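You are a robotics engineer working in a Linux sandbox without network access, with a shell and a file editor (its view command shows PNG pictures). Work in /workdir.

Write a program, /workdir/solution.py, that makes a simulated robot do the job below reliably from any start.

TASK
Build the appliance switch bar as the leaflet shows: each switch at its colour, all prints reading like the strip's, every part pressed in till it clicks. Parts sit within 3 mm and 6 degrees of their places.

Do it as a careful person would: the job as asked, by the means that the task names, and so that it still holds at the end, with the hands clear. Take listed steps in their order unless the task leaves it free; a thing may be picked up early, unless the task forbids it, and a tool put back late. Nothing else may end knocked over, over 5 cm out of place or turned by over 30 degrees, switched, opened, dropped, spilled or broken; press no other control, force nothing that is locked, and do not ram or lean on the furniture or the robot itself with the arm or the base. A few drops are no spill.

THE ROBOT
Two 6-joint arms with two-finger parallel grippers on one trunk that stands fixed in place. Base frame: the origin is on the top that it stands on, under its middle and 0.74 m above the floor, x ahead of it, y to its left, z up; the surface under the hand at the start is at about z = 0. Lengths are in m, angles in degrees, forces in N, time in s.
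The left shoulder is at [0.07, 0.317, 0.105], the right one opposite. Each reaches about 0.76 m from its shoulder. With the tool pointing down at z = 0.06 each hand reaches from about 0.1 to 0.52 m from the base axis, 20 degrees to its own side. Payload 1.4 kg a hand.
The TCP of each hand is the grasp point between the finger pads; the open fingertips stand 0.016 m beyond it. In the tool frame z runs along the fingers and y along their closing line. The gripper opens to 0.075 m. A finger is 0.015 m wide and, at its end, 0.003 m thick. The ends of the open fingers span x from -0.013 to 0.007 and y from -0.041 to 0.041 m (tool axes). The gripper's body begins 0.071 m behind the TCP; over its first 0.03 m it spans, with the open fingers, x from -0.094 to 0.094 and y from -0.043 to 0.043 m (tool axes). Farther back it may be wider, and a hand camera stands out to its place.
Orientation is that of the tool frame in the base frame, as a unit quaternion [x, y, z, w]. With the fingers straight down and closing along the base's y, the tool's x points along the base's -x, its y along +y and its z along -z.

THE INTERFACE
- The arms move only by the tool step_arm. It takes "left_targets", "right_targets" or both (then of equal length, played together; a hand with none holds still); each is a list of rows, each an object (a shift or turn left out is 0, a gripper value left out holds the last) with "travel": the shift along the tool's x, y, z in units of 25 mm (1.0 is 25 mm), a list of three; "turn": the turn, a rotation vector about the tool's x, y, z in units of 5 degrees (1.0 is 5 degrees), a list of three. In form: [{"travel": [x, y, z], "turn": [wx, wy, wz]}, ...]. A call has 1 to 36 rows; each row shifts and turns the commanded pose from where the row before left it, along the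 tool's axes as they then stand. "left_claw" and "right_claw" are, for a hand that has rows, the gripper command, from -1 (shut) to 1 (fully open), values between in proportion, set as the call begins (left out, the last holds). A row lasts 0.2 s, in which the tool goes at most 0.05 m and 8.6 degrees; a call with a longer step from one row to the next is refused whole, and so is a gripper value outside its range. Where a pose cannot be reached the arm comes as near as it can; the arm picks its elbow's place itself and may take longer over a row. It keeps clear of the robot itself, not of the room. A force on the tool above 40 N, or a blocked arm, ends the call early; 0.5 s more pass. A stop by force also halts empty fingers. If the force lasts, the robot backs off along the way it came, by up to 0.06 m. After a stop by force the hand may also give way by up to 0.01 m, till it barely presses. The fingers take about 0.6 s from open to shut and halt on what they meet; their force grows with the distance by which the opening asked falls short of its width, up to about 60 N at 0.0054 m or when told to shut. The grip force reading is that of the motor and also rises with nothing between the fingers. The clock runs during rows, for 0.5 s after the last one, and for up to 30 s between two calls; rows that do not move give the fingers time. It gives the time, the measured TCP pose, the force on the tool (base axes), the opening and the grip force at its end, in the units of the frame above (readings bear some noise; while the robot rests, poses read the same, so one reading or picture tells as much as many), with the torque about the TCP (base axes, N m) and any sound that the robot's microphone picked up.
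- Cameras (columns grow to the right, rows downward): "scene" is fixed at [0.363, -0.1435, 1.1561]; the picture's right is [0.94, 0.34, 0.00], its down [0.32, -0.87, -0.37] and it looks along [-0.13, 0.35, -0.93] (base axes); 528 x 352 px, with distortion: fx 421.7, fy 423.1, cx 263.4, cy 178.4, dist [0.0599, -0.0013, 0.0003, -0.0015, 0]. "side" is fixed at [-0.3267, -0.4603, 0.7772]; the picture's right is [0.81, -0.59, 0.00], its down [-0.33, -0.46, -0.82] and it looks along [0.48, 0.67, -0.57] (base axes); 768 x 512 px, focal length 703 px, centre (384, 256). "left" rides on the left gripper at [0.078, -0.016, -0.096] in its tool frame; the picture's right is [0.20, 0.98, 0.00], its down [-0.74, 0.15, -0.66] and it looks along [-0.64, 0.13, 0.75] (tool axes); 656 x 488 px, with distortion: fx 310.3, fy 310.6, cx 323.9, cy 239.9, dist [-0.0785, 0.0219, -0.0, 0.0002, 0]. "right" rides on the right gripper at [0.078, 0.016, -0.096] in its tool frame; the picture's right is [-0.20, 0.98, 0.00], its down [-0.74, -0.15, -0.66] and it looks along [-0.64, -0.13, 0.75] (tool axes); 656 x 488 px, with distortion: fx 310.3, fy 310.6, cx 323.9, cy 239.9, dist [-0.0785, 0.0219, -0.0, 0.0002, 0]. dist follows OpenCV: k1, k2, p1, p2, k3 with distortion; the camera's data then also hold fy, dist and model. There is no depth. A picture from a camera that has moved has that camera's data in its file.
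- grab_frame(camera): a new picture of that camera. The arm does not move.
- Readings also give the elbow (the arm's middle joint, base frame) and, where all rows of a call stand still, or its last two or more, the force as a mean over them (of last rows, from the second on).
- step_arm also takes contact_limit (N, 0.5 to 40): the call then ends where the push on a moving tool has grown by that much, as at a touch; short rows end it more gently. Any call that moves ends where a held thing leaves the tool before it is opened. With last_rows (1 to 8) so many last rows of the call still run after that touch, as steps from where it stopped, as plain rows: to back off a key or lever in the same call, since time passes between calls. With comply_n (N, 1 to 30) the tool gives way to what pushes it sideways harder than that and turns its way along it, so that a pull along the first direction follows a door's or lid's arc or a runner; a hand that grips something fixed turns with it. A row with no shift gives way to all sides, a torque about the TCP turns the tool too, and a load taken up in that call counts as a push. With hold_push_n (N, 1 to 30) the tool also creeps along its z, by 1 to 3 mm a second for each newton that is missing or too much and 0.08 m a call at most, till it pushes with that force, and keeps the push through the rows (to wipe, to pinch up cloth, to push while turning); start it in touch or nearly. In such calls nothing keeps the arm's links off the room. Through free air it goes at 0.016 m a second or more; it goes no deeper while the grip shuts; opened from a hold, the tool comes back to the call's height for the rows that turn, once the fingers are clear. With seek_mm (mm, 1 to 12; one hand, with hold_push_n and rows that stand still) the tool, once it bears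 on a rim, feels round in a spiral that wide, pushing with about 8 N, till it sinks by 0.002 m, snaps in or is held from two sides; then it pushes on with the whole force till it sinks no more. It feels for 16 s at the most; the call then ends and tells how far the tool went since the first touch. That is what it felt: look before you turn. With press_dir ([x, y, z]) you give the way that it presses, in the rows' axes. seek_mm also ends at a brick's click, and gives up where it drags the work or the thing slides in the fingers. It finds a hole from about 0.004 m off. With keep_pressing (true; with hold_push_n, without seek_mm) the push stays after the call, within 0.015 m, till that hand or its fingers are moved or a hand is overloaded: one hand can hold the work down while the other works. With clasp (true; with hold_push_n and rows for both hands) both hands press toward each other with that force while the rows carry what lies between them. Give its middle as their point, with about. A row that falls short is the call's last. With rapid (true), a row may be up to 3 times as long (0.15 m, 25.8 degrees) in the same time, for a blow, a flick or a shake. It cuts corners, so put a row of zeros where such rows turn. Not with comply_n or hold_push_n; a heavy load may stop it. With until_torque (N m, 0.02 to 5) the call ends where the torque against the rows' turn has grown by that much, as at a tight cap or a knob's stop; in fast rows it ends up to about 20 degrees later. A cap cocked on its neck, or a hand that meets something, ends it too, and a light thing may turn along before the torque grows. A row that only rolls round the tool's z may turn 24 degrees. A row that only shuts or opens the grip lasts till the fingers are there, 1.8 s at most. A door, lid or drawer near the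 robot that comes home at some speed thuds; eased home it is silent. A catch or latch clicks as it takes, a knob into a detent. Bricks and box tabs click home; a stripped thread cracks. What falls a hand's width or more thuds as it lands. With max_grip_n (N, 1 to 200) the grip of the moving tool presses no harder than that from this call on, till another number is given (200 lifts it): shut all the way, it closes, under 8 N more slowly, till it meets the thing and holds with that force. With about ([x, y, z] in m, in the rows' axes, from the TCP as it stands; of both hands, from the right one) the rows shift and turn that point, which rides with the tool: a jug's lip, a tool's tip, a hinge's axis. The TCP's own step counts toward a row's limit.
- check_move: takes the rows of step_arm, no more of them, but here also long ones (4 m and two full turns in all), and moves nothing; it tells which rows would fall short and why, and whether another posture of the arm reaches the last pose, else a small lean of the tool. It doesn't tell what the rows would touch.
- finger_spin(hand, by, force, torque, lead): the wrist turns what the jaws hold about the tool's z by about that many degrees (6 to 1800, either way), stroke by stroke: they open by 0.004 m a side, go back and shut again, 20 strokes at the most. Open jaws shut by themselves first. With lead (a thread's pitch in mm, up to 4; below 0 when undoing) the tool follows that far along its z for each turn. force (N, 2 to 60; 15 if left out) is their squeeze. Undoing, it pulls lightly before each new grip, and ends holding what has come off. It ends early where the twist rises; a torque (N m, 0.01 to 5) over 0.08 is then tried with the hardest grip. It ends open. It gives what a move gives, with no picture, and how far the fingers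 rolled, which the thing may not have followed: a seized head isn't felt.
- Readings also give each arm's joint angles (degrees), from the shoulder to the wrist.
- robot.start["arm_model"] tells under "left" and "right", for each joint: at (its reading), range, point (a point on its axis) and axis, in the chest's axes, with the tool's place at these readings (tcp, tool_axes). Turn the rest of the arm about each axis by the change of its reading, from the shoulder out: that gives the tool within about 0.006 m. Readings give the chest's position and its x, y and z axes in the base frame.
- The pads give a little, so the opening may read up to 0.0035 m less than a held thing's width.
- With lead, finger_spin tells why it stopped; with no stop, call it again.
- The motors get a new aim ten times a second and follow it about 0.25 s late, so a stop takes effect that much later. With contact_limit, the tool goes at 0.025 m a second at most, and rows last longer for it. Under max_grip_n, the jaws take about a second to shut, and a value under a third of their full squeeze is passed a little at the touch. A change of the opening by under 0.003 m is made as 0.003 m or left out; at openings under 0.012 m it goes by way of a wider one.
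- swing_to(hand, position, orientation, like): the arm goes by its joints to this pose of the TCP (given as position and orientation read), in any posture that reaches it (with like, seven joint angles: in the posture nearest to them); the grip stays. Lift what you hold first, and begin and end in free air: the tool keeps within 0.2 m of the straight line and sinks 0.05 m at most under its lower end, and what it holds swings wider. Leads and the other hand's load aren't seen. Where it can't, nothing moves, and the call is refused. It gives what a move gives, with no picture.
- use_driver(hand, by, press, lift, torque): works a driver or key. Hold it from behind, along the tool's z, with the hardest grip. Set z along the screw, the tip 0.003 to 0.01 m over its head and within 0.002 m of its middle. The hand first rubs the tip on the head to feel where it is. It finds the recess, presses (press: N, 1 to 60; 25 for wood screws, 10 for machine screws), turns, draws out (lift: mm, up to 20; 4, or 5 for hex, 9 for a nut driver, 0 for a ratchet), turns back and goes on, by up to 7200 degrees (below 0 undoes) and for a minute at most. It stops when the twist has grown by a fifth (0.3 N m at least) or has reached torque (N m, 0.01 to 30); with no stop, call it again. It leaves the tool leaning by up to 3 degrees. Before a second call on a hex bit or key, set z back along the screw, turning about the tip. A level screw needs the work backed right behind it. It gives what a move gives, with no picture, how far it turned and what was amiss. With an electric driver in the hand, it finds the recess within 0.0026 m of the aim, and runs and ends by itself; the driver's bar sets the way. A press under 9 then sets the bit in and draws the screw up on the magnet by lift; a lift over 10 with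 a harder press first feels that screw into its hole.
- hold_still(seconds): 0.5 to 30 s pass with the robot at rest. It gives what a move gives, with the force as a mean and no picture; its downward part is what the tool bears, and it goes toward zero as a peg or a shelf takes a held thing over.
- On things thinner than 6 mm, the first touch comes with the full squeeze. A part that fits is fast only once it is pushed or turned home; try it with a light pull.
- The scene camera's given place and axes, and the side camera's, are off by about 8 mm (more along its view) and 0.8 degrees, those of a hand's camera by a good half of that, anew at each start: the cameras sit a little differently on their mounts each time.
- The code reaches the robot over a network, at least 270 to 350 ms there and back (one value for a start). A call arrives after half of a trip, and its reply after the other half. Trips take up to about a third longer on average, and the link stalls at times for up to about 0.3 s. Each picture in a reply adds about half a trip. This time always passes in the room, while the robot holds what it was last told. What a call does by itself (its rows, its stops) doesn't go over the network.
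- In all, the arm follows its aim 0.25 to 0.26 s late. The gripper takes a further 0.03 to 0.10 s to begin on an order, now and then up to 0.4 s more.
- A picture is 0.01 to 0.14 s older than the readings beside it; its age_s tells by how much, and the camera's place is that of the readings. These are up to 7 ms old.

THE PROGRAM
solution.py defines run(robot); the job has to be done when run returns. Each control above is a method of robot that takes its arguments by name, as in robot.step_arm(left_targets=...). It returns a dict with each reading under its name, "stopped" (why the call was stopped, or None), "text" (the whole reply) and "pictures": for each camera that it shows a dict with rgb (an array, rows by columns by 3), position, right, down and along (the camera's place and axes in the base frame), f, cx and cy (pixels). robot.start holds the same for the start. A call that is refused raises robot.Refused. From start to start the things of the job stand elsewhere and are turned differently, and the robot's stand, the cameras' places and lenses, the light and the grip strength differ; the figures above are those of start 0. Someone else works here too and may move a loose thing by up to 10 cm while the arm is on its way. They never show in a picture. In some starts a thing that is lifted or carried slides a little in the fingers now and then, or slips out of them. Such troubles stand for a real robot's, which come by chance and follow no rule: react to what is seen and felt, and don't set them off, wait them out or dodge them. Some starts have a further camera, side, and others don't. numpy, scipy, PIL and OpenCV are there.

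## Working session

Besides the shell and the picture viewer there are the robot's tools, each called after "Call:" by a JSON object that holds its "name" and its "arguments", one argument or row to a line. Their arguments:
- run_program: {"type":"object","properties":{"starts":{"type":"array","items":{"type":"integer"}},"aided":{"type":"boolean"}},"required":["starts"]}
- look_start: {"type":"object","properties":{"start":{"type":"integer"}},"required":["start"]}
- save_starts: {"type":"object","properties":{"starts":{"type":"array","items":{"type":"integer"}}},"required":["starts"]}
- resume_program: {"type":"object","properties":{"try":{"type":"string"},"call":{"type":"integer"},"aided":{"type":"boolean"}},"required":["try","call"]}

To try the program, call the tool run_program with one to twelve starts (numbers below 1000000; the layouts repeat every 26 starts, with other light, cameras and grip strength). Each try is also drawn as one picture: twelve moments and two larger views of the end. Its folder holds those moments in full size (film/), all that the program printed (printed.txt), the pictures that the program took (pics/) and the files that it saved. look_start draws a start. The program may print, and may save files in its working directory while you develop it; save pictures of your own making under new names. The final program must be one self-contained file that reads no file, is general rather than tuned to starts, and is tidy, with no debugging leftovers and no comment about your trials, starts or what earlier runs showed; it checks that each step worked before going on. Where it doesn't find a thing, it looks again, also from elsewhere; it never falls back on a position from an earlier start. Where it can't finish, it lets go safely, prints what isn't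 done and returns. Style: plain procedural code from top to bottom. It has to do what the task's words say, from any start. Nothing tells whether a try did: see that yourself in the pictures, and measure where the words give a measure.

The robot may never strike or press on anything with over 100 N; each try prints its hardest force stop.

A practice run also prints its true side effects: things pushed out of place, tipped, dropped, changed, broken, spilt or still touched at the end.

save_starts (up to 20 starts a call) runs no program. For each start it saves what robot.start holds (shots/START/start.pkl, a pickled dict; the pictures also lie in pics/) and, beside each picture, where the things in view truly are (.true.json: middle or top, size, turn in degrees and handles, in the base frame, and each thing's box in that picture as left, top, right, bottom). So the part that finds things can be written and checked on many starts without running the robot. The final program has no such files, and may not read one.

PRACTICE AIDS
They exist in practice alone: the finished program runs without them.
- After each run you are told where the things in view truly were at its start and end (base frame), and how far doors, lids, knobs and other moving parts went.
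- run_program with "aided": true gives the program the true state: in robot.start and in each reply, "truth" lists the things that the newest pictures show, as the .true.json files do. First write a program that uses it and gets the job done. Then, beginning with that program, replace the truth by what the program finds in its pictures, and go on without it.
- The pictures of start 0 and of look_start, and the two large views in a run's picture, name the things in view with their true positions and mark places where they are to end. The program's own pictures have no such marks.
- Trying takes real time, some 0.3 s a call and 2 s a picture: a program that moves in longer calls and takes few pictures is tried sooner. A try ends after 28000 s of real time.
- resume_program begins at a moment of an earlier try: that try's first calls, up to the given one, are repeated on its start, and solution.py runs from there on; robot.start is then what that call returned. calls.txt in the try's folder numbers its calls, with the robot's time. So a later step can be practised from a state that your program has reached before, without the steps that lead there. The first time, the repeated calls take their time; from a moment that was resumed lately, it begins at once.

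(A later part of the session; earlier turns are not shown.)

```bash
cd /workdir && ls && wc -l src/* && cat rs.py && cat x6.py && cat mk.sh && cat ed.py && cat dev.py
```

```text
__pycache__
_rs.py
a1.py
a2.py
a3.py
a4.py
a5.py
cal.pkl
chk.py
dev.py
dv.py
e1.py
e2.py
e3.py
e4.py
e5.py
e6.py
ed.py
ef.py
en.py
fing.pkl
k1.py
kin0.py
lg.sh
m1.py
m10.py
m11.py
m2.py
m3.py
m4.py
m4.txt
m5.py
m6.py
m7.py
m8.py
m9.py
mk.sh
modfit.pkl
mont.py
pics
pv.py
pz.py
rs.py
runs
scan2.pkl
seed.py
shots
solution.py
src
start0
t1.py
t10.py
t11.py
t12.py
t13.py
t14.py
t15.py
t16.py
t17.py
t2.py
t3.py
t4.py
t5.py
t6.py
t7.py
t8.py
t9.py
tr.py
v
x1.py
x2.py
x3.py
x4.py
x5.py
x6.py
  230 src/1_geometry.py
  357 src/2_arm.py
  398 src/3_vision.py
  128 src/4_search.py
  134 src/5_planning.py
  212 src/6_handling.py
  111 src/7_job.py
 1570 total
# rs.py RUN view extra.py : solution.py that takes up the state stored with that view
import sys,pickle,glob,base64,zlib,subprocess
run,k,extra=sys.argv[1],int(sys.argv[2]),sys.argv[3]
e=pickle.load(open(glob.glob(f'runs/{run}/views.pkl')[0],'rb'))[k]
blob=base64.b64encode(zlib.compress(pickle.dumps({x:e.get(x) for x in ('hands','parts','held','clicks','strip')}|{'name':e['hand'].name}))).decode()
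open('_rs.py','w').write(f'''
def take_up(robot):
    import base64, zlib
    e = _pk.loads(zlib.decompress(base64.b64decode("{blob}")))
    job.robot, job.hands, job.parts = robot, e['hands'], e['parts']
    job.clicks = e['clicks'] if e['clicks'] is not None else sum(bool(p.fitted) for p in job.parts)
    job.strip = e['strip'] or job.strip
    for p, h in zip(job.parts, e['held']):
        if h: job.hands[e['name']].held = p
    for h in job.hands.values(): h.anchored = False
    take_reading(robot.hold_still(seconds=0.5))
    return job.hands[e['name']]
'''+open(extra).read())
subprocess.run(['./mk.sh','_rs.py']); print('resume at call',e['call'])
def run(robot):
    hand = take_up(robot); part = hand.held; seat = shift(0, 0, 56.7)
    global let_go
    def let_go(hand, w):
        check_hold(hand); dbg('RESULT', job.clicks, untwist(inv(seat) @ part.pose))
        glide(hand, raised(tool_at(hand, hand.q), 30), 0.3)
    for off in ((0, 0, 0), (0, 0.7, 0), (0, -0.7, 0), (1.5, 0, 0), (0, 1.8, 0), (-1.5, -1.5, 0), (0, 0, 0), (0, 0, 0)):
        job.clicks = 11; dbg('OFFSET', off)
        try: insert(hand, seat, 12, off)
        except Trouble as t: dbg('TROUBLE', t); recover(hand)
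#!/bin/bash
# mk.sh [extra files]: builds solution.py with the development hooks
cat src/[1-9]*.py "$@" dev.py > solution.py && python -m py_compile solution.py && wc -l solution.py
def sub(f,a,b,n=1):
    f={'G':'src/1_geometry.py','A':'src/2_arm.py','V':'src/3_vision.py','S':'src/4_search.py','P':'src/5_planning.py','H':'src/6_handling.py','J':'src/7_job.py'}.get(f,f)
    s=open(f).read(); assert s.count(a)>=1,(f,a); open(f,'w').write(s.replace(a,b,n))
def cut(f,a,b,new):
    f={'G':'src/1_geometry.py','A':'src/2_arm.py','V':'src/3_vision.py','S':'src/4_search.py','P':'src/5_planning.py','H':'src/6_handling.py','J':'src/7_job.py'}.get(f,f)
    s=open(f).read(); i=s.index(a); j=s.index(b,i+1) if b else len(s); open(f,'w').write(s[:i]+new+s[j:])


# ==== development hooks (not part of the final program)
import pickle as _pk, time as _tm, traceback as _tb, copy as _cp, atexit as _ax
np.set_printoptions(suppress=True, linewidth=200, precision=1)
_LOG = []; _TXT = open('dev.txt', 'w'); _N = [0]
def dbg(*a):
    print('[%d %.0fs v%d]' % (_N[0], job.reading['time'] if job.reading else 0, len(_LOG) - 1), *a, file=_TXT, flush=True)
class _Spy:
    def __init__(s, r): s._r = r; s.start = r.start; s.Refused = r.Refused
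    def __getattr__(s, k):
        def f(**kw):
            _N[0] += 1; r = getattr(s._r, k)(**kw)
            if k == 'grab_frame': s.pic = r['pictures'][kw['camera']]
            elif k == 'check_move': pass
            else:
                known = ('time', 'left_', 'right_', 'chest', 'left joints', 'right joints')
                extra = [l for l in r['text'].split('\n') if l and not l.startswith(known)]
                if extra or r['stopped']: dbg('  REPLY', k, r['stopped'], '|', extra, [x for x in r if not x.startswith(known) and x not in ('text', 'stopped', 'pictures')])
            return r
        return f
_look = look
def look(hand):
    v = _look(hand); p = dict(job.robot.pic); p['rgb'] = cv2.imencode('.png', p['rgb'])[1]
    _LOG.append(dict(pic=p, tool=v.tool, camera=v.camera, placed=v.placed, doubt=v.doubt, screens=v.screens, hand=_cp.copy(hand), hands={k: _cp.copy(h) for k, h in job.hands.items()},
                     parts=[_cp.copy(x) for x in job.parts], held=[x is hand.held for x in job.parts], call=_N[0], bias=v.bias, clicks=job.clicks, strip=_cp.deepcopy(job.strip)))
    dbg('look', hand.name, 'at', v.tool[:3, 3], 'q', hand.q.round(), 'placed' if v.placed else 'doubt %s' % v.doubt, 'bias', untwist(v.bias))
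    return v
def _parts():
    for p in job.parts: dbg('   part', p.kind, p.pose[:3, 3], 'z', p.pose[:3, 2], 'y', p.pose[:3, 1], 'score %.2f' % p.score, 'col %d' % p.colour_seen, p.print_seen, 'FITTED' if p.fitted else '')
_run = run
def run(robot):
    t = _tm.time()
    try: _run(_Spy(robot))
    except Exception:
        dbg(_tb.format_exc()); print(_tb.format_exc()[-500:])
    finally:
        _parts(); dbg('real time %.0f cpu %.0f' % (_tm.time() - t, _tm.process_time())); _pk.dump(_LOG, open('views.pkl', 'wb'))
```

```bash
cd /workdir && cat src/1_geometry.py src/2_arm.py
```

```text
"""Builds the appliance switch bar: grommets, grid frame, switches, fuses, face plate.

Lengths are in mm, angles in degrees, and a pose is a 4 x 4 matrix. Everything is planned in
the frame of the bar, which is found in the pictures: the origin lies on the bench under the
box's middle, x runs along the bar the way the strip reads, y is the strip's "up", z is up.
Parts are found by fitting their edges to the hand cameras' pictures. Each sight of the bar
also improves a model of how far the arm truly is from its readings.
"""
import re
from types import SimpleNamespace as Record

import cv2
import numpy as np
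from numpy.linalg import inv, norm
from scipy.spatial.transform import Rotation

job = Record(robot=None, reading=None, hands={}, parts=[], clicks=0, strip=[[] for _ in range(8)],
             random=np.random.default_rng(0))


class Trouble(Exception):
    """A step did not work out; the caller looks again and makes a new plan."""


# ---------------------------------------------------------------- poses and solids

def turn(axis, degrees):
    angle = np.radians(np.asarray(degrees, float))
    k = "xyz".index(axis)
    i, j = (k + 1) % 3, (k + 2) % 3
    pose = np.zeros(angle.shape + (4, 4))
    pose[..., k, k] = pose[..., 3, 3] = 1
    pose[..., i, i] = pose[..., j, j] = np.cos(angle)
    pose[..., j, i], pose[..., i, j] = np.sin(angle), -np.sin(angle)
    return pose


def shift(x, y, z):
    offset = np.stack(np.broadcast_arrays(x, y, z), -1)
    pose = np.tile(np.eye(4), offset.shape[:-1] + (1, 1))
    pose[..., :3, 3] = offset
    return pose


def twist(six):
    """The pose for a shift and a rotation vector."""
    six = np.asarray(six, float)
    pose = shift(six[..., 0], six[..., 1], six[..., 2])
    pose[..., :3, :3] = Rotation.from_rotvec(np.radians(six[..., 3:])).as_matrix()
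    return pose


def untwist(pose):
    rotation = np.degrees(Rotation.from_matrix(pose[..., :3, :3]).as_rotvec())
    return np.concatenate([pose[..., :3, 3], rotation], -1)


def carry(pose, points):
    return np.asarray(points, float) @ np.swapaxes(pose[..., :3, :3], -1, -2) + (
        pose[:3, 3] if pose.ndim == 2 else pose[..., None, :3, 3])


def raised(pose, height):
    return shift(0, 0, height) @ pose


def lattice(*axes):
    return np.stack(np.meshgrid(*axes, indexing="ij"), -1).reshape(-1, len(axes)).astype(float)


def rectangle(x0, x1, y0, y1, z):
    return np.array([(x0, y0, z), (x1, y0, z), (x1, y1, z), (x0, y1, z)], float)


def circle(x, y, z, radius, sides=16):
    angle = np.arange(sides) * 2 * np.pi / sides
    radius = radius / np.cos(np.pi / sides)
    return np.c_[x + radius * np.cos(angle), y + radius * np.sin(angle), np.full(sides, z)]


def taper(low, high):
    """A solid is its eight corners; this one spans two level rectangles."""
    return np.r_[rectangle(*low), rectangle(*high)]


def block(x0, x1, y0, y1, z0, z1):
    return taper((x0, x1, y0, y1, z0), (x0, x1, y0, y1, z1))


def drum(radius, z0, z1, slabs=6):
    a, b = radius * np.cos(np.pi / 2 / slabs), radius * np.sin(np.pi / 2 / slabs)
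    return list(carry(turn("z", np.arange(slabs) * 180 / slabs), block(-a, a, -b, b, z0, z1)))


def outline(corners):
    return list(zip(corners, np.roll(corners, -1, 0)))


def wires(solid):
    return outline(solid[:4]) + outline(solid[4:]) + list(zip(solid[:4], solid[4:]))


def spread_along(edges, spacing):
    """Points along edges, and the edges' directions at them."""
    points, directions = [], []
    for a, b in np.array(edges, float):
        count = max(1, round(norm(b - a) / spacing))
        points += [a + (b - a) * (k + 0.5) / count for k in range(count)]
        directions += [(b - a) / norm(b - a)] * count
    return np.array(points), np.array(directions)


def sides(solids):
    return np.asarray(solids)[:, [(0, 1, 2, 3), (4, 5, 6, 7), (0, 1, 5, 4), (1, 2, 6, 5), (2, 3, 7, 6), (3, 0, 4, 7)]]


def faces(solids):
    """The solids' bounding planes, as 6 x solids x 4; inside is below zero."""
    quads = sides(solids)
    normals = np.cross(quads[:, :, 2] - quads[:, :, 0], quads[:, :, 3] - quads[:, :, 1])
    middles = quads.mean(2)
    outward = np.sign((normals * (middles - middles.mean(1, keepdims=True))).sum(2, keepdims=True))
    normals *= outward / norm(normals, axis=2, keepdims=True)
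    return np.concatenate([normals, -(normals * middles).sum(2, keepdims=True)], 2).swapaxes(0, 1)


def heights(planes, points):
    return (planes[..., :3] @ np.transpose(points) + planes[..., 3:]).astype(np.float32)


def distance(planes, points):
    return heights(planes, points).max(0).min(0)


def hidden(planes, points, eye, grown=-0.15):
    """Which points the solids, grown by so much, hide from the eye."""
    here, there = heights(planes, points) - grown, heights(planes, [eye]) - grown
    with np.errstate(divide="ignore", invalid="ignore"):
        crossing = here / (here - there)
    return (np.where(here > 0, crossing, 0).max(0) < np.where(there > 0, crossing, 1).min(0)).any(0)


# ---------------------------------------------------------------- the parts and the bench

def make_shape(solids, edges, spacing, hull=None):
    points, directions = spread_along(edges, spacing)
    hull = solids if hull is None else hull
    skin = np.r_[np.concatenate(hull), spread_along(sum(map(wires, hull), []), 6 * spacing)[0]]
    return Record(solids=np.array(solids), planes=faces(solids), points=points, directions=directions,
                  hull=np.array(hull), skin=skin)


SLOTS = (np.arange(8) - 3.5) * 26
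BOX_TOP, FLOOR = 47.9, 23.7
GRID_THICK, PLATE_THICK = 8.5, 9.0
FLANGE, BODY = 10.3, 22.2
CAP, STEM = 7.5, 7.3


def bar_shape():
    board, box = block(-159.9, 159.9, -54.9, 54.9, 0, 18), block(-127.9, 127.9, -25.8, 25.8, 18, BOX_TOP)
    solids = [board, block(-109, 109, -23.2, 23.2, 18, 21.8),
              block(-127.9, 127.9, -25.8, -23.2, 18, BOX_TOP), block(-127.9, 127.9, 23.2, 25.8, 18, BOX_TOP),
              block(-127.9, -109, -25.8, 25.8, 18, BOX_TOP), block(109, 127.9, -25.8, 25.8, 18, BOX_TOP)]
    edges = wires(board) + wires(box) + outline(rectangle(-109, 109, -23.2, 23.2, BOX_TOP))
    edges += outline(rectangle(-110.2, 110.2, -52.1, -31.8, 18))
    for x in SLOTS[::2]:
        edges += outline(rectangle(x - 11.1, x + 11.1, -40, -33.3, 18))
    for x in (-60, 60):
        edges += outline(circle(x, 0, 21.8, 10))
    return make_shape(solids, edges, 4)


def frame_shape(length, width, thick, windows, holes=()):
    """A flat frame, its origin in the middle of its underside."""
    whole = block(-length, length, -width, width, 0, thick)
    side = windows[0][3]
    ribs = np.r_[-length, np.ravel([window[:2] for window in windows]), length].reshape(-1, 2)
    solids = [block(-length, length, -width, -side, 0, thick), block(-length, length, side, width, 0, thick)]
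    solids += [block(a, b, -width, width, 0, thick) for a, b in ribs]
    edges = wires(whole) + sum((outline(rectangle(*window, thick)) for window in windows), [])
    edges += sum((outline(circle(x, y, thick, 2.7, 8)) for x, y in holes), [])
    return make_shape(solids, edges, 3.5, [whole] if holes else None)


def module_shape(face):
    """Its origin lies under the flange, z points out of the face and y is the print's "up"."""
    flange, body = block(-12.4, 12.4, -19, 19, 0, FLANGE), block(-10.2, 10.2, -16.45, 16.45, -BODY, 0)
    rocker = block(-9.65, 9.65, -14.4, 14.4, FLANGE, FLANGE + 3)
    edges = wires(flange) + wires(body)[:4] + wires(body)[8:]
    if face == "rocker":
        return make_shape([flange, body, rocker], edges + wires(rocker)[4:], 2)
    if face == "label":
        edges += outline(rectangle(-8.7, 8.7, -14.6, 14.6, FLANGE + 0.25))
    return make_shape([flange, body], edges, 2, [flange, body, rocker])


def grommet_shape():
    """Its origin lies under the cap."""
    edges = outline(circle(0, 0, CAP, 12.75, 32)) + outline(circle(0, 0, 0, 12.75, 32)) + outline(circle(0, 0, -STEM, 8.5, 24))
    return make_shape(drum(12.75, 0, CAP) + drum(8.5, -STEM, 0), edges, 2.5, drum(13, 0, CAP, 4) + drum(9.5, -STEM, 0, 2))


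BAR = bar_shape()
COLOURS = ("red", "yellow", "green", "blue")
SHAPES = dict.fromkeys(COLOURS, module_shape("rocker"))
SHAPES.update(
    fuse=module_shape("label"), module=module_shape(None), grommet=grommet_shape(),
    grid=frame_shape(129, 27, GRID_THICK, [(x - 10.9, x + 10.9, -17, 17) for x in SLOTS], [(-117, 0), (117, -12), (117, 12)]),
    plate=frame_shape(134, 29, PLATE_THICK, [(-104.5, 104.5, -19.6, 19.6)]))
FRAMES = ("grid", "plate")
MODULES = (*COLOURS, "fuse", "module")

# The ways a part can rest on the bench.
UPRIGHT = shift(0, 0, BODY)
ON_SIDE = shift(0, 0, 12.35) @ turn("y", -84.4)
MODULE_RESTS = [ON_SIDE, UPRIGHT, shift(0, 0, 18.9) @ turn("x", 83.5), shift(0, 0, FLANGE + 1.2) @ turn("y", 180)]
GROMMET_RESTS = [shift(0, 0, STEM)]

# What stands round the bar: the rack, three leaflet stands and the neighbouring job's place.
RACK = [block(-275, 275, 125, 145, 0, 6)] + [block(x - 9, x + 9, 99, 171, 0, 12) for x in (-260, -50, 50, 260)]
RACK_PLACES = {"grid": shift(-155, 135, 12), "plate": shift(155, 135, 12)}
FURNITURE = [
    taper((-480, -48, 192, 385, 0), (-480, -48, 345, 360, 275)),
    taper((396, 830, 192, 385, 0), (396, 830, 345, 360, 275)),
    taper((-44, 387, 372, 390, 0), (-44, 387, 228, 245, 276)), block(-44, 387, 193, 390, 0, 6),
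    *[taper((x - 8, x + 8, 198, 380, 0), (x - 8, x + 8, 258, 270, 215)) for x in (47, 298)],
    block(417, 463, -53, -7, 0, 36), block(465, 620, -70, 75, 0, 24), block(450, 600, 90, 170, 0, 74),
    block(690, 900, -170, 200, 0, 280)]
BENCH = (-490, 450, -330, 190)


# ---------------------------------------------------------------- the arms

LIMITS = np.array([(-140, 140), (-86, 116), (4, 173), (-86.5, 86.5), (-86, 86), (-116, 116)])
FRICTION = np.array([0.3, 0.6, 0.5, 0.32, 0.4, 0.32])  # how far each joint trails its command
EFFORT = np.array([1.2, 1.2, 1, 0.8, 0.7, 0.6])
FOLDED = np.array([0, -15, 100, 80, 0, 0.0])
DOWN = turn("y", 180)
# How large an arm's errors may be: joint offsets, sag, stand, tool and link lengths.
ERROR_SIZES = np.r_[1, 1, 1, 3, 1.5, 2.5, 0.5, 0.7, 1.2, 0.3, 0.7, 0.3, 20, 20, 6, 0.6, 0.6, 1.5,
                    1, 1, 1, 0.2, 0.2, 0.2, 1.5, 1.5, 1.5]


def chain(q, longer=(0, 0, 0)):
    """Upper arm, forearm, wrist and tool in the frame of the arm's foot."""
    upper = turn("z", q[..., 0]) @ shift(20, 0, 0) @ turn("y", q[..., 1])
    fore = upper @ shift(0, 0, 264 + longer[0]) @ turn("y", q[..., 2])
    wrist = fore @ shift(-60, 0, 245 + longer[1]) @ turn("y", q[..., 3])
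    tool = wrist @ shift(0, 0, 74 + longer[2]) @ turn("x", q[..., 4]) @ turn("z", q[..., 5]) @ shift(44, 0, 166.2)
    return upper, fore, wrist, tool


def unchain(tool):
    """The joint angles for a pose in the frame of the arm's foot; past reach, the elbow leaves its range."""
    x, y, z = np.moveaxis((tool @ [-44, 0, -166.2, 1])[..., :3], -1, 0)
    swing = np.degrees(np.arctan2(y, x))
    axes = turn("z", -swing) @ tool
    pitch = np.arctan2(axes[..., 0, 2], axes[..., 2, 2]) % (2 * np.pi)
    yaw, roll = -np.arcsin(np.clip(axes[..., 1, 2], -1, 1)), np.arctan2(axes[..., 1, 0], axes[..., 1, 1])
    out, up, fore = np.hypot(x, y) - 20 - 74 * np.sin(pitch), z - 74 * np.cos(pitch), np.hypot(60, 245)
    cosine = (out ** 2 + up ** 2 - 264 ** 2 - fore ** 2) / (2 * 264 * fore)
    bend = np.arccos(np.clip(cosine, -1, 1))
    shoulder = np.arctan2(out, up) - np.arctan2(fore * np.sin(bend), 264 + fore * np.cos(bend))
    elbow = np.where(cosine < 0.985, bend + np.arctan2(60, 245), 0)
    return np.stack([swing, *np.degrees([shoulder, elbow, pitch - shoulder - elbow, yaw, roll])], -1)


def links(hand, q, errors=None):
    """Where the links truly are, in the bar's frame, when the joints read q."""
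    errors = hand.errors if errors is None else errors
    angles = np.radians(np.moveaxis(q, -1, 0))
    upper, fore, pitch = np.cumsum(angles[1:4], 0)
    on_wrist = np.sin(pitch) / 2
    on_elbow = on_wrist + 0.84 * np.sin(fore - 0.24)
    loads = np.stack([on_elbow + 0.88 * np.sin(upper), on_elbow, on_wrist, np.cos(angles[5]),
                      np.sin(angles[4]), np.sin(angles[5])], -1)
    sag = (loads * errors[6:12]) @ np.eye(6)[[1, 2, 3, 3, 4, 4]]
    *arm, tool = (hand.stand @ twist(errors[12:18]) @ link for link in chain(q + errors[:6] + sag, errors[24:]))
    return *arm, tool @ twist(errors[18:24])


def tool_at(hand, q):
    return links(hand, q)[3]


def joints_for(hand, tool):
    """The joint readings that truly bring the tool to this pose."""
    to_foot = inv(hand.stand @ twist(hand.errors[12:18]))
    ideal = unchain(to_foot @ tool)
    q = ideal - hand.errors[:6]
    for _ in range(2):
        q = q + np.clip(ideal - unchain(to_foot @ tool_at(hand, q)), -3, 3)
    return np.where(ideal[..., 2:3] > 0, q, 999)


def slack(q):
    """Degrees left to the nearest joint limit."""
    return np.minimum(q - LIMITS[:, 0], LIMITS[:, 1] - q).min(-1)


def sensitivity(hand, q):
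    """How the tool's pose, in its own axes, changes with each of the arm's errors."""
    nudged = [links(hand, q, hand.errors + step)[3] for step in np.eye(len(ERROR_SIZES)) * 0.01]
    return untwist(inv(tool_at(hand, q)) @ np.array(nudged)).T / 0.01


def learn(hand, q, tool, noise):
    """Kalman update of the arm's errors from a sighting of the tool's true pose."""
    before = hand.errors
    for _ in range(2):
        slope = sensitivity(hand, q)
        gain = hand.doubt @ slope.T @ inv(slope @ hand.doubt @ slope.T + noise)
        hand.errors = before + gain @ (untwist(inv(tool_at(hand, q)) @ tool) + slope @ (hand.errors - before))
    hand.doubt = hand.doubt - gain @ slope @ hand.doubt


def set_up_hand(name):
    side = 1 if name == "left" else -1
    foot = np.add(job.reading["arm_model"][name]["point"][0], job.reading["chest position"]) * 1000
    foot = shift(foot[0], foot[1], job.reading["chest position"][2] * 1000)
    mount = shift(78, -16 * side, -96.8)
    mount[:3, :3] = Rotation.from_matrix(np.transpose(
        [(0.2025 * side, 0.9793, 0), (-0.7387, 0.153 * side, -0.6565), (-0.643, 0.133 * side, 0.7543)])).as_matrix()
    job.hands[name] = Record(name=name, side=side, foot=foot, stand=foot, mount=mount, errors=0 * ERROR_SIZES,
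                             doubt=np.diag(ERROR_SIZES ** 2), calibrated=False, anchored=False, held=None, grip=None,
                             aside=np.r_[75 if name == "left" else 0, FOLDED[1:]],
                             barred=np.full((1, 6), 999.0), trail=np.zeros((0, 6)))


def take_reading(reading):
    job.reading = reading
    heard = str(reading.get("heard"))
    job.clicks += heard.count("snap") + heard.count("click") - heard.count("pop")
    for hand in job.hands.values():
        hand.read = shift(*np.multiply(reading[hand.name + "_position"], 1000))
        hand.read[:3, :3] = Rotation.from_quat(reading[hand.name + "_orientation"]).as_matrix()
        hand.q = unchain(inv(hand.foot) @ hand.read)
        hand.width = reading[hand.name + "_gripper_width"] * 1000
    return reading


# ---------------------------------------------------------------- keeping clear

# A finger's sections: z, back, front and thickness.
FINGER = np.array([(16, -5, 7.6, 2.8), (-12, -28.5, 7.8, 7.5), (-46, -58, 8, 22), (-62, -75, 9, 25)])


def gripper_solids(width):
    pieces = [taper((b0, f0, 0, t0, z0), (b1, f1, 0, t1, z1))
              for (z0, b0, f0, t0), (z1, b1, f1, t1) in zip(FINGER, FINGER[1:])]
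    finger = np.array(pieces) + (0, width / 2, 0)
    return np.r_[finger, finger * (1, -1, 1), [block(-94, 12, -62, 62, -100, -61)]]


def gripper_balls(hand, width):
    """Balls (x, y, z, radius) in the tool's frame that cover fingers, body and camera."""
    balls = []
    for z in (16, 12, 7, 2, -3, -7, -12, -22, -34, -46, -60):
        back, front, thick = (np.interp(-z, -FINGER[:, 0], FINGER[:, k]) for k in (1, 2, 3))
        section = [(front, 0), (front, thick), (back, 0), (back, thick * 0.6), ((back + front) / 2, thick * 0.8)][:4 + (z < -5)]
        balls += [(x, side * (width / 2 + y), z, (16 - z) / 30) for x, y in section for side in (-1, 1)]
    balls += [(x, y, -84, 17) for x in (-79, -42, -2) for y in (-35, 0, 35)]
    balls += [(-44, 0, z, 42) for z in (-120, -150, -180)]
    balls += [(*hand.mount[:3, 3] + (4, 0, -5), 23), (45, -10 * hand.side, -108, 14), (15, -5 * hand.side, -112, 14)]
    return np.array(balls)


def arm_solids(hand, q):
    """Foot, upper arm, forearm and wrist."""
    upper, fore, wrist, _ = links(hand, q)
    foot = hand.stand @ twist(hand.errors[12:18])
    return [carry(foot, block(-38, 38, -102, 102, -105, -100)), *carry(foot, np.array(drum(46, -105, -45, 3))),
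            carry(foot @ turn("z", q[0]), block(-40, 58, -42, 42, -45, 40)), carry(upper, block(-34, 34, -36, 36, 0, 305)),
            carry(fore, block(-95, 35, -40, 40, -35, 280)), carry(wrist, block(-105, 40, -45, 45, -40, 180))]


def surroundings(hand, but=None):
    """All solids that the hand could meet while the other arm is aside, except one part and its own arm."""
    other = job.hands["right" if hand.name == "left" else "left"]
    mast = carry(hand.stand @ inv(hand.foot), block(-48, 48, -48, 48, 0, 800))
    solids = [*BAR.solids, *RACK, *FURNITURE, mast, *arm_solids(other, other.aside),
              carry(tool_at(other, other.aside), block(-100, 105, -70, 70, -130, 25))]
    for part in job.parts:
        if part is not but and part is not hand.held:
            solids += list(carry(part.pose, SHAPES[part.kind].hull))
    return solids


def clearance(hand, q, planes, width, load=None):
    """For each posture, the least gap from the hand (with the load's points) and arm to everything else."""
    upper, fore, wrist, tool = links(hand, q)
    balls = gripper_balls(hand, width)
    if load is not None:
        balls = np.r_[balls, np.c_[load, np.zeros(len(load))]]
    hand_points = carry(tool, balls[:, :3])
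    arm_points = [carry(wrist, [(0, 0, 0), (-50, 0, 35), (-68, 0, 74)]), carry(fore, [(-60, 0, z) for z in (40, 110, 180)]),
                  carry(upper, [(0, 0, 264)])]
    points = np.concatenate([hand_points, *arm_points], 1)
    radii = np.r_[balls[:, 3], 45, 42, 46, 45, 42, 42, 55]
    gaps = np.minimum(distance(planes, points.reshape(-1, 3)).reshape(len(q), -1), points[..., 2]) - radii
    foot = hand.stand @ twist(hand.errors[12:18])
    on_foot, on_arm = carry(inv(foot), hand_points), carry(inv(upper), hand_points)
    to_foot = np.maximum(norm(on_foot[..., :2], axis=2) - 46, on_foot[..., 2] + 20)
    on_arm[..., 2] -= np.clip(on_arm[..., 2], 0, 264)
    to_arm = np.maximum(norm(on_arm[..., ::2], axis=2) - 35, np.abs(on_arm[..., 1]) - 42)
    to_barred = 3 * (norm((q[:, None] - hand.barred) * (1, 1, 1, 1, 0.7, 0.3), axis=2) - 7)
    return np.c_[gaps, np.minimum(to_foot, to_arm) - balls[:, 3], to_barred].min(1)


def load_points(hand):
    return None if hand.held is None else carry(hand.grip, SHAPES[hand.held.kind].skin)


# ---------------------------------------------------------------- moving

def hover_over(tool):
    """Back from a pose, half way between straight up and straight back."""
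    away = (0, 0, 1) - tool[..., :3, 2]
    return shift(*np.moveaxis(45 * away / norm(away, axis=-1, keepdims=True), -1, 0)) @ tool


def claw_for(width):
    return float(np.clip(width / 37.5 - 1, -1, 1))


def anchor(hand):
    """Makes the commanded pose known, which it is not at the start or after a stop."""
    if not hand.anchored:
        hand.aim, hand.lean = np.clip(hand.q, LIMITS[:, 0], LIMITS[:, 1]), np.zeros(6)
        hand.command = hand.foot @ chain(hand.aim)[3]
        try:
            take_reading(job.robot.swing_to(hand=hand.name, position=(hand.command[:3, 3] / 1000).tolist(),
                                            orientation=Rotation.from_matrix(hand.command[:3, :3]).as_quat().tolist(),
                                            like=list(job.reading[hand.name + "_joint angles"])))
            hand.anchored = True
        except job.robot.Refused:
            hand.anchored = False


def targets(hand, commands):
    """The rows that lead from the first of some commanded poses through the others."""
    rows = untwist(inv(commands[:-1]) @ np.array(commands[1:]))
    return {hand.name + "_targets": [{"travel": (row[:3] / 25).tolist(), "turn": (row[3:] / 5).tolist()} for row in rows]}


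def step(hand, commands, claw=None, **options):
    if claw is not None:
        options[hand.name + "_claw"] = claw
    reading = take_reading(job.robot.step_arm(**targets(hand, commands), **options))
    if reading["stopped"] or "out of reach" in reading["text"]:
        hand.anchored = False
    return reading


def first_refused(hand, postures):
    """The first posture on the way through these that the robot would not take, or None."""
    corners = np.r_[[hand.aim], postures]
    along = np.r_[0, np.cumsum(norm(np.diff(corners, axis=0), axis=1) + 0.01)]
    marks = np.sort(np.r_[along[1:], np.linspace(0, along[-1], 37 - len(postures))[1:-1]])
    q = np.transpose([np.interp(marks, along, joint) for joint in corners.T])
    try:
        text = job.robot.check_move(**targets(hand, [hand.command, *hand.foot @ chain(q)[3]]))["text"]
    except job.robot.Refused:
        return None
    refused = re.search(r"fall short: row (\d+)", text)
    return q[int(refused[1]) - 1] if refused else None


def follow(hand, postures, pace=1.0, claw=None):
    """Moves the joints through the postures, leading each by its friction and easing in and out."""
    anchor(hand)
    commands = [hand.command]
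    for q in postures:
        start = hand.aim + hand.lean * FRICTION
        hand.lean = np.where(np.abs(q - hand.aim) > 0.04, np.sign(q - hand.aim), hand.lean)
        hand.aim = q
        path = hand.foot @ chain(np.linspace(start, q + hand.lean * FRICTION, 9))[3]
        pieces = untwist(inv(path[:-1]) @ path[1:])
        length = 8 * max(norm(pieces[:, :3], axis=1).max() / (46 * pace), norm(pieces[:, 3:], axis=1).max() / 8)
        share = np.r_[0.5, np.ones(int(np.ceil(length)) - 1), 0.35, 0.15] if length > 0.5 else np.ones(1)
        share = (np.cumsum(share) / share.sum())[:, None]
        commands += list(hand.foot @ chain(start + share * (q + hand.lean * FRICTION - start))[3])
    hand.command = commands[-1]
    for first in range(0, len(commands) - 1, 36):
        reading = step(hand, commands[first:first + 37], claw)
        if reading["stopped"]:
            raise Trouble("the arm was stopped: %s" % reading["stopped"])
        if "out of reach" in reading["text"] and np.abs(hand.q - hand.aim).max() > 4:
            raise Trouble("the arm fell short")


def glide(hand, tool, pace=0.5, claw=None):
    """A short straight move of the tool."""
    anchor(hand)
    start = tool_at(hand, hand.aim)
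    way = untwist(inv(start) @ tool)
    pieces = int(norm(way[:3]) // 35) + 1
    postures = joints_for(hand, start @ twist(np.outer(np.arange(1, pieces + 1) / pieces, way)))
    if slack(postures).min() < -4:
        raise Trouble("a pose is out of reach")
    follow(hand, np.clip(postures, LIMITS[:, 0] - 0.8, LIMITS[:, 1] + 0.8), pace, claw)


def nudge(hand, point, offset, roll=0):
    """Shifts a point of the tool by a small offset, using the joints that follow small steps best."""
    joints = [1, 3, 4]
    q = hand.aim + np.eye(6)[5] * (roll if abs(roll) > 0.08 else 0)
    tools = tool_at(hand, q + np.r_[np.zeros((1, 6)), np.eye(6)[joints] * 0.01])
    offset = offset - carry(tools[0], point) + carry(tool_at(hand, hand.aim), point)
    slope = (carry(tools[1:], [point])[:, 0] - carry(tools[0], point)).T / 0.01
    change = np.linalg.solve(slope.T @ slope + 0.05 * np.eye(3), slope.T @ offset)
    change[np.abs(change) * norm(slope, axis=0) < (0.5, 0.15, 0.15)] = 0
    q[joints] += np.clip(change, -2, 2)
    follow(hand, [np.clip(q, LIMITS[:, 0] - 0.8, LIMITS[:, 1] + 0.8)])


def settle(hand, tool, within):
    """Trims the tool's position by the readings."""
    for _ in range(3):
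        offset = tool[:3, 3] - tool_at(hand, hand.q)[:3, 3]
        if norm(offset) < within or norm(offset) > 7:
            break
        nudge(hand, (0, 0, 0), offset)
    return norm(tool[:3, 3] - tool_at(hand, hand.q)[:3, 3])


def clear_route(hand, goal, width, margin, extra):
    """The shortest way to a posture over up to two stops that keeps the margin, except near its ends."""
    planes, load = faces(surroundings(hand)), load_points(hand)
    ends = np.array([hand.aim, goal])
    tools = tool_at(hand, ends)
    room = clearance(hand, ends, planes, width, load)
    lifted = joints_for(hand, np.concatenate([raised(tools, height) for height in (25, 55, 90)]))
    folded = np.where([1, 0, 0, 0, 0, 1], ends, FOLDED)
    stops = np.r_[lifted, hand.trail[-4:], folded, (ends + folded) / 2, [(ends.mean(0) + folded.mean(0) * share) / (1 + share) for share in (0.3, 1)]]
    stops = np.r_[stops, stops[job.random.integers(6, len(stops), extra)] + job.random.normal(0, 10 + extra / 8, (extra, 6))]
    stops = np.r_[ends, stops[slack(stops) > 0]]
    checked = {}

    def clear(a, b):
        if (a, b) not in checked:
            q = np.linspace(stops[a], stops[b], int(norm((stops[a] - stops[b]) * EFFORT) / 2.5) + 3)
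            away = norm(tool_at(hand, q)[:, None, :3, 3] - tools[:, :3, 3], axis=2)
            needed = np.minimum((room - 1.5 + away / 5).min(1), margin)
            checked[a, b] = (clearance(hand, q, planes, width, load) >= needed).all()
        return checked[a, b]

    between = range(2, len(stops))
    lengths = norm((stops[:, None] - stops) * EFFORT, axis=2) + 10
    routes = [(0, 1)] + [(0, a, 1) for a in between] + [(0, a, b, 1) for a in between for b in between if a != b]
    for route in sorted(routes, key=lambda route: lengths[route[:-1], route[1:]].sum()):
        legs = list(zip(route, route[1:]))
        if all(clear(a, b) for a, b in [legs[0], legs[-1]] + legs):
            return stops[list(route[1:])]
    return None


def travel(hand, goal, width=None, then=()):
    """Goes to a posture by a clear way, if the robot would go on from there to some others, and sets the fingers."""
    anchor(hand)
    tries = [(16, 24), (16, 90), (8, 90), (4, 150)]
    for _ in range(8):
        route = clear_route(hand, goal, max(width or 0, hand.width), *tries[0])
        if route is None:
            tries = tries[1:] or tries
            continue
        refused = first_refused(hand, [*route, *then])
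        if refused is None:
            hand.trail = np.r_[hand.trail, route]
            follow(hand, route, claw=None if width is None else claw_for(width))
            if np.abs(hand.q - goal).max() > 6:
                hand.anchored = False
                raise Trouble("the arm did not arrive")
            return
        dbg('  REFUSED', refused.round(), 'goal', goal.round())
        hand.barred = np.r_[hand.barred, [refused]]
        if min(norm(refused - end) for end in (goal, *then)) < 12:
            break
    hand.barred = np.r_[hand.barred, [goal]] if len(tries) > 1 else hand.barred
    raise Trouble("no clear way for the arm")


def approach(hand, tool, width=None):
    """Goes to the hover pose that belongs to a pose of the tool."""
    above, there = joints_for(hand, np.array([hover_over(tool), tool]))
    travel(hand, above, width, [np.clip(there, LIMITS[:, 0], LIMITS[:, 1])])
```

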